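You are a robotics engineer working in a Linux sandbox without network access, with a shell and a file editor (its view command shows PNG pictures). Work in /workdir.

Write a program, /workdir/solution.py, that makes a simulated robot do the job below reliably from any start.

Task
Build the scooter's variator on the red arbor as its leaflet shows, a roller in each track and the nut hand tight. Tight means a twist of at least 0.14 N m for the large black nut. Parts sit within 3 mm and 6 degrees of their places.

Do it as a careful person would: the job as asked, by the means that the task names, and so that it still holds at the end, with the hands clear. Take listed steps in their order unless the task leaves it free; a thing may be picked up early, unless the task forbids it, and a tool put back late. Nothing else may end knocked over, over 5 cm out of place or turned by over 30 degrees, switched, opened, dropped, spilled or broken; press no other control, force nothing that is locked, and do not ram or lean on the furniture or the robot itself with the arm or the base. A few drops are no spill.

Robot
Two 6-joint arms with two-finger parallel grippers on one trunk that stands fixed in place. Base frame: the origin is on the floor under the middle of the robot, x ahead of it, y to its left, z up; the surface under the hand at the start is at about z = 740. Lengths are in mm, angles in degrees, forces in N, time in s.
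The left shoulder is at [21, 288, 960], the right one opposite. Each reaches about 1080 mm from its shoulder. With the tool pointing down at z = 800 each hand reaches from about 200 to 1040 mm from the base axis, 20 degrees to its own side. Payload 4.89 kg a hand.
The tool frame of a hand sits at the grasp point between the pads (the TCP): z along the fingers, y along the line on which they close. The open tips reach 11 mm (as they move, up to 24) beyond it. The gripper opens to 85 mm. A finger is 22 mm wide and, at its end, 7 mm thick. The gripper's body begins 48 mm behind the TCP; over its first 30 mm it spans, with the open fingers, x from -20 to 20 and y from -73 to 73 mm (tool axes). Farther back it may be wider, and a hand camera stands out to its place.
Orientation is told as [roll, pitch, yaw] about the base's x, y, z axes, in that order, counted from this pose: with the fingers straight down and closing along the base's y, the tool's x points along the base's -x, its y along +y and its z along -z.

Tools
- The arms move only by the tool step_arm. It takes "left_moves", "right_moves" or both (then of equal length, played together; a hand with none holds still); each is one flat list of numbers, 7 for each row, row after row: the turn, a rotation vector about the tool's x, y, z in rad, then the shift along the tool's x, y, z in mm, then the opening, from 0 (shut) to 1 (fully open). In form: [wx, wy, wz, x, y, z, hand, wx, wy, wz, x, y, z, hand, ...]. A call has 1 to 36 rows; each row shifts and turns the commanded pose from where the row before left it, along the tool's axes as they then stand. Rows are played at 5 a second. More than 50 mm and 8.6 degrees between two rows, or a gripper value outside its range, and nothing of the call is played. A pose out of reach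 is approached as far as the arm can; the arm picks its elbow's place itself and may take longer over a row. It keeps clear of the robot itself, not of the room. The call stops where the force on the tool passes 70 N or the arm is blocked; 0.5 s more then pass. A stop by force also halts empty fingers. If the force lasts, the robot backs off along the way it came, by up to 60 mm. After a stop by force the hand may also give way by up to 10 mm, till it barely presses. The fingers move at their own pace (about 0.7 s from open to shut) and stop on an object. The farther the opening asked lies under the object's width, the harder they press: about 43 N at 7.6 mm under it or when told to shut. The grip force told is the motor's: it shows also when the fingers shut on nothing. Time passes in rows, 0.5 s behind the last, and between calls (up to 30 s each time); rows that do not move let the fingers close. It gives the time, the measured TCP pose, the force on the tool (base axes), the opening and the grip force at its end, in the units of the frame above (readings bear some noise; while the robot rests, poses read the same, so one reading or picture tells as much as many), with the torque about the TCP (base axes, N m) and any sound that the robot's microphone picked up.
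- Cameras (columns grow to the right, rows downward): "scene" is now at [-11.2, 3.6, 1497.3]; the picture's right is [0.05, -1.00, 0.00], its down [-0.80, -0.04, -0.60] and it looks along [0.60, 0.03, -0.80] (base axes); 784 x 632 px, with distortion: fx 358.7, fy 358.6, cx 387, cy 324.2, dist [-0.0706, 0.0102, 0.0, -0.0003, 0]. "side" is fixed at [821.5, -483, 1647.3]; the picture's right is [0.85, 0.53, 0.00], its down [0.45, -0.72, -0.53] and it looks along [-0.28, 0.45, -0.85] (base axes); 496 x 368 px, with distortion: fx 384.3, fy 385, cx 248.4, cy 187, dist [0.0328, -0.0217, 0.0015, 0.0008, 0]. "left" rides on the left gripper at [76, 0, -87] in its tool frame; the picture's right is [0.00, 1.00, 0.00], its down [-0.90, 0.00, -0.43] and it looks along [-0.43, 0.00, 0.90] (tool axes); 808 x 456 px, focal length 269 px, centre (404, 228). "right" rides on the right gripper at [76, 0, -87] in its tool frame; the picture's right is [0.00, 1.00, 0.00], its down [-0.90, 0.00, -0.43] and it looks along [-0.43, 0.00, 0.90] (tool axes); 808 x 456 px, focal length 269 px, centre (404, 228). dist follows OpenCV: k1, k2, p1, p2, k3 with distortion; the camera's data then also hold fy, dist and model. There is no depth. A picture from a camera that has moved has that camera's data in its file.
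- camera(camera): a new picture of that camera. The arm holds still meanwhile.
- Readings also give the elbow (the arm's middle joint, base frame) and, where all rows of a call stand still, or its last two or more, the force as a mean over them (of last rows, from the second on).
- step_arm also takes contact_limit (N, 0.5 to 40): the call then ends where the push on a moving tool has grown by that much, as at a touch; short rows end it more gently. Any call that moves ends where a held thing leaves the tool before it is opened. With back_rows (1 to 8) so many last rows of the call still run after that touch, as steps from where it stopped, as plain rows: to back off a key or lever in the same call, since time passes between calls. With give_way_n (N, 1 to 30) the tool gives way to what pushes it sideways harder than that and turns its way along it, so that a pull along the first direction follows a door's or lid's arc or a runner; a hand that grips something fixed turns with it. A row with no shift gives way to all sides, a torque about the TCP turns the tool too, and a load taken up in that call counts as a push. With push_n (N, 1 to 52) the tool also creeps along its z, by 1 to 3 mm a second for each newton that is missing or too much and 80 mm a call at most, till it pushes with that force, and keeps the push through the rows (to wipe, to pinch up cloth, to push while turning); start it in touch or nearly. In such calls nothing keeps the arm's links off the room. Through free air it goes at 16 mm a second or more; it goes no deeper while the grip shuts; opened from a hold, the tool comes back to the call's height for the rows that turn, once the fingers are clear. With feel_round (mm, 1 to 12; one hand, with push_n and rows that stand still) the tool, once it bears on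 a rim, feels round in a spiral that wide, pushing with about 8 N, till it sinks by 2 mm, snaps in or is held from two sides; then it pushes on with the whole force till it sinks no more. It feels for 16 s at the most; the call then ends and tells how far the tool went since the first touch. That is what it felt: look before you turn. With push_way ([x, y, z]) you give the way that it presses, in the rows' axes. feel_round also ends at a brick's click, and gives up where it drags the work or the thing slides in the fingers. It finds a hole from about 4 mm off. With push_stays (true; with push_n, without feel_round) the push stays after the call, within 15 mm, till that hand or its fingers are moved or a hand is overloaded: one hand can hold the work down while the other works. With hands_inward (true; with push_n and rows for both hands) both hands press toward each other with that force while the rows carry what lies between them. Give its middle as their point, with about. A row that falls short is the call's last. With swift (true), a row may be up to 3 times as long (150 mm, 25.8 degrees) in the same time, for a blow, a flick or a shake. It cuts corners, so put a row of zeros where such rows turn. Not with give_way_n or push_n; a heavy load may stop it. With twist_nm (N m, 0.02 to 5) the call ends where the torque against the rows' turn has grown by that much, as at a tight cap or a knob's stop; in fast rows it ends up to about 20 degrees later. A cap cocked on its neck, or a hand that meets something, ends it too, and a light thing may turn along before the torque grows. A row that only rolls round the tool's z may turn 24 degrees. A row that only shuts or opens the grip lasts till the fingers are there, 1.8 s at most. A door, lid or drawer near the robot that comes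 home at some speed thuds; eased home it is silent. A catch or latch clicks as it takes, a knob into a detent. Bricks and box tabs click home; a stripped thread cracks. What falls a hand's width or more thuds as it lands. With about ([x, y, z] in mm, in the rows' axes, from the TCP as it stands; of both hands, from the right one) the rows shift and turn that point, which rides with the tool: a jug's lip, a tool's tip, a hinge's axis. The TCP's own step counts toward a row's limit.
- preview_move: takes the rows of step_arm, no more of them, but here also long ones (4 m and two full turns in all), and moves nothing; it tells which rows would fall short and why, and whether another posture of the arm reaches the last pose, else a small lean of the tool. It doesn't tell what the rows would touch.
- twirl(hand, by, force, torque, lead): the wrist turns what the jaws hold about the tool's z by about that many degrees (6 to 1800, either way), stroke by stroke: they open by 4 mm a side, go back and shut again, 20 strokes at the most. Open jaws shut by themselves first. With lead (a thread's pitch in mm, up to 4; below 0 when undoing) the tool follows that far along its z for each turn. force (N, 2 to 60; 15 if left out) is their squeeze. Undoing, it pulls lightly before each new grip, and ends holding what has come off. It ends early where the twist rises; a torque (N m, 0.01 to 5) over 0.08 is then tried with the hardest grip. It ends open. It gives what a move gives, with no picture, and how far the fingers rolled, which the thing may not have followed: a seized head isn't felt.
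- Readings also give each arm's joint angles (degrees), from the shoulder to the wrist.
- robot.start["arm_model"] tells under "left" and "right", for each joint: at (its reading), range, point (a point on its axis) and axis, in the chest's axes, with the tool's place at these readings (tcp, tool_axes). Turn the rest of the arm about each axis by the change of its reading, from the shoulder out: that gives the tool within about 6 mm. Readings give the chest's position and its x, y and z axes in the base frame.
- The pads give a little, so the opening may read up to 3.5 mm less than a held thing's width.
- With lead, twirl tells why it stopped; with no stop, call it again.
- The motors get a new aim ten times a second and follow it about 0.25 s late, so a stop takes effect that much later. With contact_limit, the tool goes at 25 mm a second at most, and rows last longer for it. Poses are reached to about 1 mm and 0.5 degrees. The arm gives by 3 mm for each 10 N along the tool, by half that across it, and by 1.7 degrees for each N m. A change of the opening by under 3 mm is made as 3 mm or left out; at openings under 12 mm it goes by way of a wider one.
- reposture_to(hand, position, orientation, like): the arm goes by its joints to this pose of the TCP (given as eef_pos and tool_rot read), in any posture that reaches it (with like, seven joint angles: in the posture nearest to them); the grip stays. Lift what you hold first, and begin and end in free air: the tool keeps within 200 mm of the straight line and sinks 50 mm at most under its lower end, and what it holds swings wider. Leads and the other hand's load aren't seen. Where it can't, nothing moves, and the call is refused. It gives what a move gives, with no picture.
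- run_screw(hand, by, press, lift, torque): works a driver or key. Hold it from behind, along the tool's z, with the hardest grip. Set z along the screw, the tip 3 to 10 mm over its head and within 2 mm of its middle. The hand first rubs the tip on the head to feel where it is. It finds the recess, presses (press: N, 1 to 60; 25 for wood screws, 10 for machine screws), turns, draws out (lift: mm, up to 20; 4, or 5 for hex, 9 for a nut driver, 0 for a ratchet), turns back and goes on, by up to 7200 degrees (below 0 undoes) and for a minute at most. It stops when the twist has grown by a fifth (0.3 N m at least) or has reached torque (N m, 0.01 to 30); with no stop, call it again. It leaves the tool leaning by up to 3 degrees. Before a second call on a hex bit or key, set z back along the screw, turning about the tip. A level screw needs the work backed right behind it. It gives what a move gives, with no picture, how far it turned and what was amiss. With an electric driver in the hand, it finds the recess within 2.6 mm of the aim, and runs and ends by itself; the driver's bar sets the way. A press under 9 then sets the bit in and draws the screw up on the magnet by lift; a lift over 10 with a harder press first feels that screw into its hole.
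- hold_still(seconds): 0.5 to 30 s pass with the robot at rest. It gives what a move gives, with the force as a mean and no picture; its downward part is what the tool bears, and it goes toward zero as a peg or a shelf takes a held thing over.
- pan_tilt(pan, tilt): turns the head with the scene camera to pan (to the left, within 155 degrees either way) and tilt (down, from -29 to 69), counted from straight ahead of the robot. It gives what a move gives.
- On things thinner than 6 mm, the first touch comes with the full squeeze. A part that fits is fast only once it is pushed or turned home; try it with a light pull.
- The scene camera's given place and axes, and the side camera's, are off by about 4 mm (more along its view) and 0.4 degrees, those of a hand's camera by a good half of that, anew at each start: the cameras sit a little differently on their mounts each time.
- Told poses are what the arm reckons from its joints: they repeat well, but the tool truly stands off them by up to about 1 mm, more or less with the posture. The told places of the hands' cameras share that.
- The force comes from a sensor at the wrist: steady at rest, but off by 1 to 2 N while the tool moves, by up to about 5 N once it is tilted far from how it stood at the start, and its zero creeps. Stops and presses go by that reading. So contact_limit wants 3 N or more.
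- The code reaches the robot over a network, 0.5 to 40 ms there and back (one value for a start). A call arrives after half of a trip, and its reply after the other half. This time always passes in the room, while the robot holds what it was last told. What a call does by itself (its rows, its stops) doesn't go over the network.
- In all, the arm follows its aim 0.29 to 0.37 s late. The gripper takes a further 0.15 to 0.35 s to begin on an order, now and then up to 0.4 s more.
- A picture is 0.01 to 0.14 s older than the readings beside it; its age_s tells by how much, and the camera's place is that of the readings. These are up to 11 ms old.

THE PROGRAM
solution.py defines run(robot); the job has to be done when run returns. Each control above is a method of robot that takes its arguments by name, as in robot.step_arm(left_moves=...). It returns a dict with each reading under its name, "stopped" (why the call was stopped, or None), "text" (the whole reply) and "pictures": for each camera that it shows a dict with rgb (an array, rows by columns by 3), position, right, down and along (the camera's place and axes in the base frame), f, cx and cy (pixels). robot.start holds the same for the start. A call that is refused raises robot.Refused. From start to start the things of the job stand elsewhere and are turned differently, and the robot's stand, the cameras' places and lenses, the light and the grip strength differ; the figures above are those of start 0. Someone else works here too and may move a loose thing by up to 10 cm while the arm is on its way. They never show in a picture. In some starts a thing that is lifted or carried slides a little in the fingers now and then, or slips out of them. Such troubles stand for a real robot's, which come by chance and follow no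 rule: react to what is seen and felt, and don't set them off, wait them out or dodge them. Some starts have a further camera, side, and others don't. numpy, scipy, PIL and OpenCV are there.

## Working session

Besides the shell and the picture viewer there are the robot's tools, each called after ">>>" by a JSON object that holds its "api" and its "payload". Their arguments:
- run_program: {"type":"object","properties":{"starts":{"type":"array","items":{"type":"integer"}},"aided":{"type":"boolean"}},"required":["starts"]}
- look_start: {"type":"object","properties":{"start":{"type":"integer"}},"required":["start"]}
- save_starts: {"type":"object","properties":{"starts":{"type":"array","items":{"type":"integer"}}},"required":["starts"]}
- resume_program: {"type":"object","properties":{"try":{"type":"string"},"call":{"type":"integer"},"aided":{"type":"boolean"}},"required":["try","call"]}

Start 0 reads:
clock: 0.0
left_eef_pos: [543.6, 136.1, 1100.0]
left_tool_rot: [0.0, 0.0, 0.0]
left_force: [0.0, 0.0, 0.0]
left_wrist_torque: [0.0, 0.0, 0.0]
left_grip_width: 85.1
left_grip_force: 0.0
left_joint angles: [16.6, 7.4, 0.0, 88.4, 95.8, 90.0, 16.6]
left_elbow: [110.2, 398.1, 1381.0]
right_eef_pos: [500.1, -252.4, 1130.7]
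right_tool_rot: [0.1, 0.0, 0.0]
right_force: [0.0, 0.0, 0.0]
right_wrist_torque: [0.0, 0.0, 0.0]
right_grip_width: 85.1
right_grip_force: 0.1
right_joint angles: [4.3, -5.5, 0.0, 97.0, 91.5, 89.9, 4.3]
right_elbow: [19.1, -416.2, 1382.8]
chest position: [0.1, -0.1, 960.0]
chest axes: [[1.0, 0.0, 0.0], [0.0, 1.0, 0.0], [0.0, 0.0, 1.0]]
head pan, tilt: [2.7, 53.0]
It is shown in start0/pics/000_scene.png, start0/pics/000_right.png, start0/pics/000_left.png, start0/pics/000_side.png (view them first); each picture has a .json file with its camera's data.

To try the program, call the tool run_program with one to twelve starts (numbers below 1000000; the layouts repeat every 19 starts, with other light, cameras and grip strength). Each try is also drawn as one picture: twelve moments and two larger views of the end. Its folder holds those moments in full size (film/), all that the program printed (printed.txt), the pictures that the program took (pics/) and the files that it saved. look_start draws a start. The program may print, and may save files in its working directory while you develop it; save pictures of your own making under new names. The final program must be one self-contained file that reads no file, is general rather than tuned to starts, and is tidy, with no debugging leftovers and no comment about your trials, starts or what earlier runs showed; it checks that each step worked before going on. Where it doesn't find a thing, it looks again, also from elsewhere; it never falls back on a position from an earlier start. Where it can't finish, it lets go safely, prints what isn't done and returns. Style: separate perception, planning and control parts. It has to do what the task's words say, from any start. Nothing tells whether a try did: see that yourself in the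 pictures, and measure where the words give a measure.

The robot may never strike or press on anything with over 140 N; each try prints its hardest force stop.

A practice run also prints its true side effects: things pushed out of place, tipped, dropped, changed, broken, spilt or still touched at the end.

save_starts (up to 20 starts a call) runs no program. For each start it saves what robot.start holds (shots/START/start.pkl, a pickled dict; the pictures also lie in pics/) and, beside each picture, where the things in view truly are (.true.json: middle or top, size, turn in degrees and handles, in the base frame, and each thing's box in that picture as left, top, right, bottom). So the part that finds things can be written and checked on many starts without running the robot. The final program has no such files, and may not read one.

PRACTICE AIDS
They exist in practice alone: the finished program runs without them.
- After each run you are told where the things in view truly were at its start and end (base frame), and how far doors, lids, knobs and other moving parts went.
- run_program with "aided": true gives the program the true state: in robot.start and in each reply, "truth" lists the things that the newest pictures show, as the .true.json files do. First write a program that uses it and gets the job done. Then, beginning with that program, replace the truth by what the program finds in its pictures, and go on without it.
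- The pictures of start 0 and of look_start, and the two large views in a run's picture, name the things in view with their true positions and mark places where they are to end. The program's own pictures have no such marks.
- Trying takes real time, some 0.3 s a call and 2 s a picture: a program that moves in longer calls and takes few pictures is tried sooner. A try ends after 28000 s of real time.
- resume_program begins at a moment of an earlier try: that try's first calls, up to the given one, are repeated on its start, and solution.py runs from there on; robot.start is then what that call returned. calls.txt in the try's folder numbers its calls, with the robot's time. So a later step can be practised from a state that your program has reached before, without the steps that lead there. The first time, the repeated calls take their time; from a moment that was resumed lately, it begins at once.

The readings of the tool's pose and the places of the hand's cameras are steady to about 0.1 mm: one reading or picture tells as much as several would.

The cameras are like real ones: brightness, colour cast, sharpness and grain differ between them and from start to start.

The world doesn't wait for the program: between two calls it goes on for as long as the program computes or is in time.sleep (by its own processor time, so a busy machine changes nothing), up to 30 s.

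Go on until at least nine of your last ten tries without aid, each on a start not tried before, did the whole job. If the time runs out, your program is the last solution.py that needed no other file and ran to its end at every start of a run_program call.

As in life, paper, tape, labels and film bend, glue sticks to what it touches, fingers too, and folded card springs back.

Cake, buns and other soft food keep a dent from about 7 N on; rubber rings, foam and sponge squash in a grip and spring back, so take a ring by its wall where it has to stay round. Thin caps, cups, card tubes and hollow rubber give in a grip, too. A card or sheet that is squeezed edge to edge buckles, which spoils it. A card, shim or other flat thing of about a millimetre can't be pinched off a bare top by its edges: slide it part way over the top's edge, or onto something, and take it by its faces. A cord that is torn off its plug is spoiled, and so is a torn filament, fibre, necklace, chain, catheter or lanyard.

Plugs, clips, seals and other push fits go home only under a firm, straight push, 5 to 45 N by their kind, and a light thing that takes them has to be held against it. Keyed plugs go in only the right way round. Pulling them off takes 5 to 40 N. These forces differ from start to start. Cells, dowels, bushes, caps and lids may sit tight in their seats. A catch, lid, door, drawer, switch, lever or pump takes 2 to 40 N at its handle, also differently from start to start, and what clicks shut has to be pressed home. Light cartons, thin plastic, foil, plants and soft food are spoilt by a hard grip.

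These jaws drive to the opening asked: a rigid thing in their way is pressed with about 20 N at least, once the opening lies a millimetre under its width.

```bash
cd /workdir; ls -laR . | head -60; for f in start0/pics/*.json; do echo $f; cat $f; echo; done; nproc; free -g; python3 -V
```

```text
.:
total 16
drwxr-xr-x  4 agent agent 4096 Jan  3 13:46 .
drwxr-xr-x 22 root  root  4096 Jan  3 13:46 ..
drwxr-xr-x  2 agent agent 4096 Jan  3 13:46 pics
drwxr-xr-x  3 agent agent 4096 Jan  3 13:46 start0

./pics:
total 8
drwxr-xr-x 2 agent agent 4096 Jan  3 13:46 .
drwxr-xr-x 4 agent agent 4096 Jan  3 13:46 ..

./start0:
total 12
drwxr-xr-x 3 agent agent 4096 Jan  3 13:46 .
drwxr-xr-x 4 agent agent 4096 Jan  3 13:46 ..
drwxr-xr-x 2 agent agent 4096 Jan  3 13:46 pics

./start0/pics:
total 2040
drwxr-xr-x 2 agent agent   4096 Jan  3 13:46 .
drwxr-xr-x 3 agent agent   4096 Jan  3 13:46 ..
-rw-r--r-- 1 agent agent    195 Jan  1  1970 000_left.json
-rw-r--r-- 1 agent agent 471024 Jan  1  1970 000_left.png
-rw-r--r-- 1 agent agent    194 Jan  1  1970 000_right.json
-rw-r--r-- 1 agent agent 556469 Jan  1  1970 000_right.png
-rw-r--r-- 1 agent agent    270 Jan  1  1970 000_scene.json
-rw-r--r-- 1 agent agent 742169 Jan  1  1970 000_scene.png
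-rw-r--r-- 1 agent agent    272 Jan  1  1970 000_side.json
-rw-r--r-- 1 agent agent 290686 Jan  1  1970 000_side.png
start0/pics/000_left.json
{"position": [468.0, 135.3, 1186.7], "right": [0.0009, 1.0, -0.0008], "down": [0.9029, -0.0005, 0.4299], "along": [0.4299, -0.0012, -0.9029], "f": 269.3, "cx": 404.0, "cy": 228.0, "age_s": 0.043}
start0/pics/000_right.json
{"position": [425.3, -252.2, 1218.2], "right": [0.0015, 1.0, 0.0015], "down": [0.9026, -0.0019, 0.4304], "along": [0.4304, 0.0007, -0.9026], "f": 269.3, "cx": 404.0, "cy": 228.0, "age_s": 0.055}
start0/pics/000_scene.json
{"position": [-11.2, 3.6, 1497.3], "right": [0.0477, -0.9989, 0.0], "down": [-0.7974, -0.0381, -0.6023], "along": [0.6016, 0.0287, -0.7983], "f": 358.7, "cx": 387.0, "cy": 324.2, "fy": 358.6, "dist": [-0.0706, 0.0102, 0.0, -0.0003, 0], "model": "radial", "age_s": 0.054}
start0/pics/000_side.json
{"position": [821.5, -483.0, 1647.3], "right": [0.8506, 0.5257, 0.0], "down": [0.4456, -0.721, -0.5307], "along": [-0.279, 0.4515, -0.8475], "f": 384.3, "cx": 248.4, "cy": 187.0, "fy": 385.0, "dist": [0.0328, -0.0217, 0.0015, 0.0008, 0], "model": "radial", "age_s": 0.046}
2
               total        used        free      shared  buff/cache   available
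Mem:               3           0           3           0           0           3
Swap:              0           0           0
Python 3.13.15
```

View /workdir/start0/pics/000_scene.png

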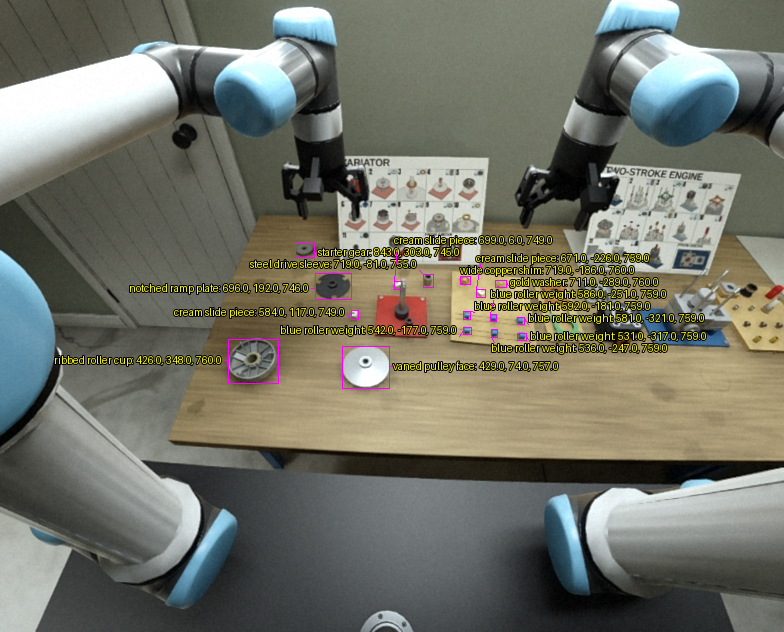

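View /workdir/start0/pics/000_right.png

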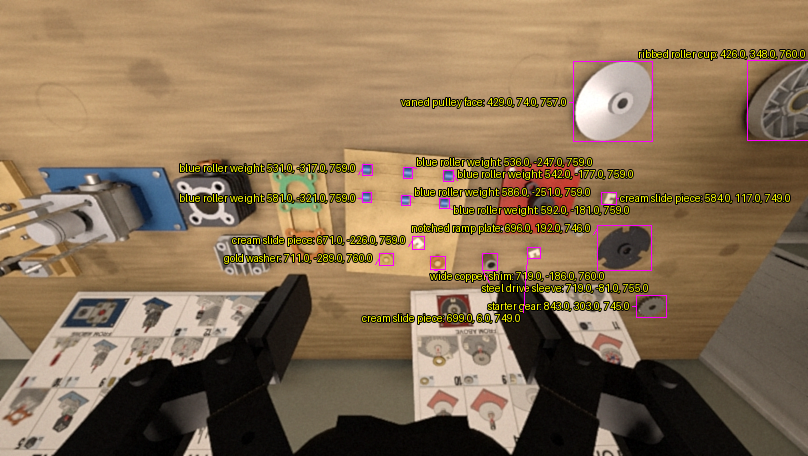

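View /workdir/start0/pics/000_left.png

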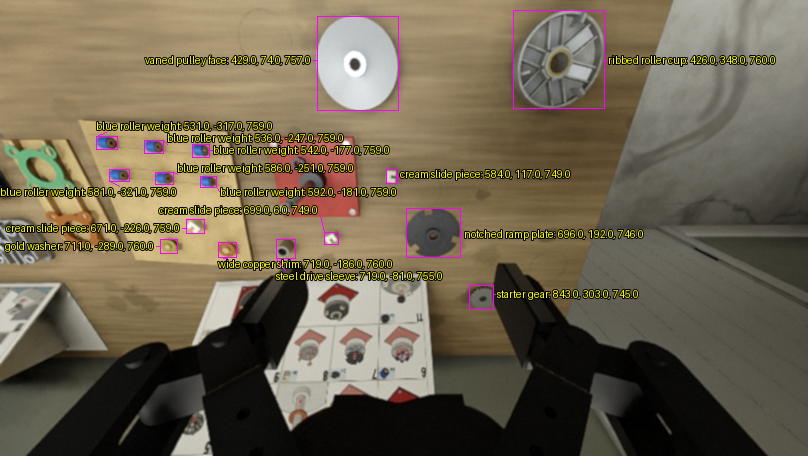

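View /workdir/start0/pics/000_side.png

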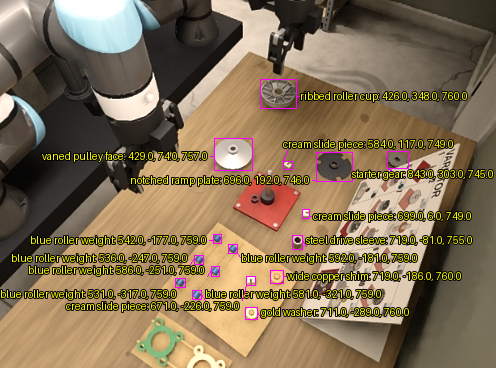

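>>> {"api": "save_starts", "payload": {"starts": [0,1,2,3,4,5,6,7,8,9,10,11,12,13,14,15,16,17,18]}}

```text
shots/0: start.pkl, pics/000_scene.true.json, pics/000_right.true.json, pics/000_left.true.json, pics/000_side.true.json
shots/1: start.pkl, pics/000_scene.true.json, pics/000_right.true.json, pics/000_left.true.json, pics/000_side.true.json
shots/2: start.pkl, pics/000_scene.true.json, pics/000_right.true.json, pics/000_left.true.json, pics/000_side.true.json
shots/3: start.pkl, pics/000_scene.true.json, pics/000_right.true.json, pics/000_left.true.json, pics/000_side.true.json
shots/4: start.pkl, pics/000_scene.true.json, pics/000_right.true.json, pics/000_left.true.json, pics/000_side.true.json
shots/5: start.pkl, pics/000_scene.true.json, pics/000_right.true.json, pics/000_left.true.json, pics/000_side.true.json
shots/6: start.pkl, pics/000_scene.true.json, pics/000_right.true.json, pics/000_left.true.json, pics/000_side.true.json
shots/7: start.pkl, pics/000_scene.true.json, pics/000_right.true.json, pics/000_left.true.json, pics/000_side.true.json
shots/8: start.pkl, pics/000_scene.true.json, pics/000_right.true.json, pics/000_left.true.json, pics/000_side.true.json
shots/9: start.pkl, pics/000_scene.true.json, pics/000_right.true.json, pics/000_left.true.json, pics/000_side.true.json
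shots/10: start.pkl, pics/000_scene.true.json, pics/000_right.true.json, pics/000_left.true.json, pics/000_side.true.json
shots/11: start.pkl, pics/000_scene.true.json, pics/000_right.true.json, pics/000_left.true.json, pics/000_side.true.json
shots/12: start.pkl, pics/000_scene.true.json, pics/000_right.true.json, pics/000_left.true.json, pics/000_side.true.json
shots/13: start.pkl, pics/000_scene.true.json, pics/000_right.true.json, pics/000_left.true.json, pics/000_side.true.json
shots/14: start.pkl, pics/000_scene.true.json, pics/000_right.true.json, pics/000_left.true.json, pics/000_side.true.json
shots/15: start.pkl, pics/000_scene.true.json, pics/000_right.true.json, pics/000_left.true.json, pics/000_side.true.json
shots/16: start.pkl, pics/000_scene.true.json, pics/000_right.true.json, pics/000_left.true.json, pics/000_side.true.json
shots/17: start.pkl, pics/000_scene.true.json, pics/000_right.true.json, pics/000_left.true.json, pics/000_side.true.json
shots/18: start.pkl, pics/000_scene.true.json, pics/000_right.true.json, pics/000_left.true.json, pics/000_side.true.json
```

```bash
cd /workdir; ls -R shots/0 shots/1; cat shots/0/pics/000_scene.true.json; echo; python3 -c "
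import pickle
s=pickle.load(open('shots/0/start.pkl','rb'))
for k,v in s.items():
    if k=='pictures':
        for c,p in v.items(): print(c,{a:(b if a!='rgb' else b.shape) for a,b in p.items()})
    else: print(k,':',v)
"; pip list 2>/dev/null
```

```text
shots/0:
pics
start.pkl

shots/0/pics:
000_left.json
000_left.png
000_left.true.json
000_right.json
000_right.png
000_right.true.json
000_scene.json
000_scene.png
000_scene.true.json
000_side.json
000_side.png
000_side.true.json

shots/1:
pics
start.pkl

shots/1/pics:
000_left.json
000_left.png
000_left.true.json
000_right.json
000_right.png
000_right.true.json
000_scene.json
000_scene.png
000_scene.true.json
000_side.json
000_side.png
000_side.true.json
{"time_s": 0.0, "things": [{"name": "vaned pulley face", "centre": [429.0, 74.0, 757.0], "size": [112.0, 112.0, 34.0], "yaw": -81.0, "tilt": 0, "foot_top_z": [740.0, 774.0], "box": [342, 346, 389, 388]}, {"name": "ribbed roller cup", "centre": [426.0, 348.0, 760.0], "size": [112.0, 112.0, 40.0], "yaw": 135.0, "tilt": 0, "foot_top_z": [740.0, 780.0], "box": [228, 339, 278, 383]}, {"name": "notched ramp plate", "centre": [696.0, 192.0, 746.0], "size": [102.0, 100.0, 12.0], "yaw": 163.0, "tilt": 0, "foot_top_z": [740.0, 751.0], "box": [315, 273, 351, 299]}, {"name": "starter gear", "centre": [843.0, 303.0, 745.0], "size": [56.0, 56.0, 10.0], "yaw": 98.0, "tilt": 0, "foot_top_z": [740.0, 750.0], "box": [295, 243, 314, 257]}, {"name": "wide copper shim", "centre": [719.0, -186.0, 760.0], "size": [31.0, 31.0, 2.0], "yaw": -94.0, "tilt": 0, "foot_top_z": [759.0, 761.0], "box": [460, 276, 470, 284]}, {"name": "steel drive sleeve", "centre": [719.0, -81.0, 755.0], "size": [24.0, 24.0, 30.0], "yaw": 23.0, "tilt": 0, "foot_top_z": [740.0, 770.0], "box": [423, 274, 433, 287]}, {"name":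 "gold washer", "centre": [711.0, -289.0, 760.0], "size": [27.0, 27.0, 3.0], "yaw": -94.0, "tilt": 0, "foot_top_z": [759.0, 762.0], "box": [495, 280, 506, 287]}, {"name": "blue roller weight", "centre": [542.0, -177.0, 759.0], "size": [18.0, 18.0, 14.0], "yaw": -4.0, "tilt": 90, "foot_top_z": [749.0, 769.0], "box": [463, 327, 471, 334]}, {"name": "blue roller weight", "centre": [536.0, -247.0, 759.0], "size": [18.0, 18.0, 14.0], "yaw": -4.0, "tilt": 90, "foot_top_z": [749.0, 769.0], "box": [491, 329, 497, 337]}, {"name": "blue roller weight", "centre": [531.0, -317.0, 759.0], "size": [18.0, 18.0, 14.0], "yaw": -4.0, "tilt": 90, "foot_top_z": [749.0, 769.0], "box": [517, 333, 526, 340]}, {"name": "blue roller weight", "centre": [592.0, -181.0, 759.0], "size": [18.0, 18.0, 14.0], "yaw": -4.0, "tilt": 90, "foot_top_z": [749.0, 769.0], "box": [463, 311, 470, 319]}, {"name": "blue roller weight", "centre": [586.0, -251.0, 759.0], "size": [18.0, 18.0, 14.0], "yaw": -4.0, "tilt": 90, "foot_top_z": [749.0, 769.0], "box": [490, 314, 496, 321]}, {"name": "blue roller weight", "centre": [581.0, -321.0, 759.0], "size": [18.0, 18.0, 14.0], "yaw": -4.0, "tilt": 90, "foot_top_z": [749.0, 769.0], "box": [517, 317, 524, 324]}, {"name": "cream slide piece", "centre": [584.0, 117.0, 749.0], "size": [14.0, 19.0, 18.0], "yaw": 85.0, "tilt": 0, "foot_top_z": [740.0, 757.0], "box": [351, 310, 358, 319]}, {"name": "cream slide piece", "centre": [671.0, -226.0, 759.0], "size": [14.0, 19.0, 18.0], "yaw": -50.0, "tilt": 0, "foot_top_z": [750.0, 767.0], "box": [476, 289, 485, 297]}, {"name": "cream slide piece", "centre": [699.0, 6.0, 749.0], "size": [14.0, 19.0, 18.0], "yaw": 27.0, "tilt": 0, "foot_top_z": [740.0, 757.0], "box": [394, 281, 401, 289]}]}
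stopped : None
text : clock: 0.0
left_eef_pos: [543.6, 136.1, 1100.0]
left_tool_rot: [0.0, 0.0, 0.0]
left_force: [0.0, 0.0, 0.0]
left_wrist_torque: [0.0, 0.0, 0.0]
left_grip_width: 85.1
left_grip_force: 0.0
left_joint angles: [16.6, 7.4, 0.0, 88.4, 95.8, 90.0, 16.6]
left_elbow: [110.2, 398.1, 1381.0]
right_eef_pos: [500.1, -252.4, 1130.7]
right_tool_rot: [0.1, 0.0, 0.0]
right_force: [0.0, 0.0, 0.0]
right_wrist_torque: [0.0, 0.0, 0.0]
right_grip_width: 85.1
right_grip_force: 0.1
right_joint angles: [4.3, -5.5, 0.0, 97.0, 91.5, 89.9, 4.3]
right_elbow: [19.1, -416.2, 1382.8]
chest position: [0.1, -0.1, 960.0]
chest axes: [[1.0, 0.0, 0.0], [0.0, 1.0, 0.0], [0.0, 0.0, 1.0]]
head pan, tilt: [2.7, 53.0]
clock : 0.0
left_eef_pos : [543.6, 136.1, 1100.0]
left_tool_rot : [0.0, 0.0, 0.0]
left_force : [0.0, 0.0, 0.0]
left_wrist_torque : [0.0, 0.0, 0.0]
left_grip_width : 85.1
left_grip_force : 0.0
left_joint angles : [16.6, 7.4, 0.0, 88.4, 95.8, 90.0, 16.6]
left_elbow : [110.2, 398.1, 1381.0]
right_eef_pos : [500.1, -252.4, 1130.7]
right_tool_rot : [0.1, 0.0, 0.0]
right_force : [0.0, 0.0, 0.0]
right_wrist_torque : [0.0, 0.0, 0.0]
right_grip_width : 85.1
right_grip_force : 0.1
right_joint angles : [4.3, -5.5, 0.0, 97.0, 91.5, 89.9, 4.3]
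right_elbow : [19.1, -416.2, 1382.8]
chest position : [0.1, -0.1, 960.0]
chest axes : [[1.0, 0.0, 0.0], [0.0, 1.0, 0.0], [0.0, 0.0, 1.0]]
head pan, tilt : [2.7, 53.0]
scene {'position': array([ -11.2,    3.6, 1497.3]), 'right': array([ 0.0477, -0.9989,  0.    ]), 'down': array([-0.7974, -0.0381, -0.6023]), 'along': array([ 0.6016,  0.0287, -0.7983]), 'f': 358.7, 'cx': 387.0, 'cy': 324.2, 'fy': 358.6, 'dist': array([-0.0706,  0.0102,  0.    , -0.0003,  0.    ]), 'model': 'radial', 'age_s': 0.054, 'rgb': (632, 784, 3)}
right {'position': array([ 425.3, -252.2, 1218.2]), 'right': array([0.0015, 1.    , 0.0015]), 'down': array([ 0.9026, -0.0019,  0.4304]), 'along': array([ 4.304e-01,  7.000e-04, -9.026e-01]), 'f': 269.3, 'cx': 404.0, 'cy': 228.0, 'age_s': 0.055, 'rgb': (456, 808, 3)}
left {'position': array([ 468. ,  135.3, 1186.7]), 'right': array([ 9.e-04,  1.e+00, -8.e-04]), 'down': array([ 9.029e-01, -5.000e-04,  4.299e-01]), 'along': array([ 0.4299, -0.0012, -0.9029]), 'f': 269.3, 'cx': 404.0, 'cy': 228.0, 'age_s': 0.043, 'rgb': (456, 808, 3)}
side {'position': array([ 821.5, -483. , 1647.3]), 'right': array([0.8506, 0.5257, 0.    ]), 'down': array([ 0.4456, -0.721 , -0.5307]), 'along': array([-0.279 ,  0.4515, -0.8475]), 'f': 384.3, 'cx': 248.4, 'cy': 187.0, 'fy': 385.0, 'dist': array([ 0.0328, -0.0217,  0.0015,  0.0008,  0.    ]), 'model': 'radial', 'age_s': 0.046, 'rgb': (368, 496, 3)}
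arm_model : {'left': {'at': [16.59, 7.37, 0.0, 88.4, 95.77, 89.95, 16.58], 'range': [[-170.0, 170.0], [-95.0, 112.0], [0.0, 0.0], [2.0, 164.0], [-66.0, 273.0], [-170.0, 170.0], [-175.0, 175.0]], 'point': [[60.0, 420.0, 0.0], [20.6, 287.7, 0.0], [20.6, 287.7, 0.0], [110.3, 397.7, 421.5], [484.0, 286.4, 382.1], [447.8, 164.7, 382.1], [543.6, 136.1, 282.1]], 'axis': [[0.0, 0.0, -1.0], [0.2855, 0.9584, 0.0], [0.0, 0.0, 0.0], [0.2855, 0.9584, 0.0], [-0.2855, -0.9584, 0.0], [0.9584, -0.2855, 0.0], [0.0003, 0.0008, 1.0]], 'slides': [False, False, False, False, False, False, False], 'tcp': [543.6, 135.9, 140.0], 'tool_axes': [[-1.0, 0.0001, 0.0003], [0.0001, 1.0, -0.0008], [-0.0003, -0.0008, -1.0]]}, 'right': {'at': [4.29, -5.46, 0.0, 96.96, 91.52, 89.9, 4.31], 'range': [[-170.0, 170.0], [-95.0, 112.0], [0.0, 0.0], [2.0, 164.0], [-66.0, 273.0], [-170.0, 170.0], [-175.0, 175.0]], 'point': [[60.0, -420.0, 0.0], [49.7, -282.4, 0.0], [49.7, -282.4, 0.0], [19.2, -416.0, 423.1], [409.9, -386.7, 412.8], [400.4, -260.1, 412.8], [500.2, -252.4, 312.8]], 'axis': [[0.0, 0.0, 1.0], [-0.0748, 0.9972, 0.0], [0.0, 0.0, 0.0], [-0.0748, 0.9972, 0.0], [0.0748, -0.9972, 0.0], [-0.9972, -0.0748, -0.0003], [0.0001, 0.0017, -1.0]], 'slides': [False, False, False, False, False, False, False], 'tcp': [500.2, -252.2, 170.8], 'tool_axes': [[-1.0, 0.0004, -0.0001], [0.0004, 1.0, 0.0017], [0.0001, 0.0017, -1.0]]}}
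```

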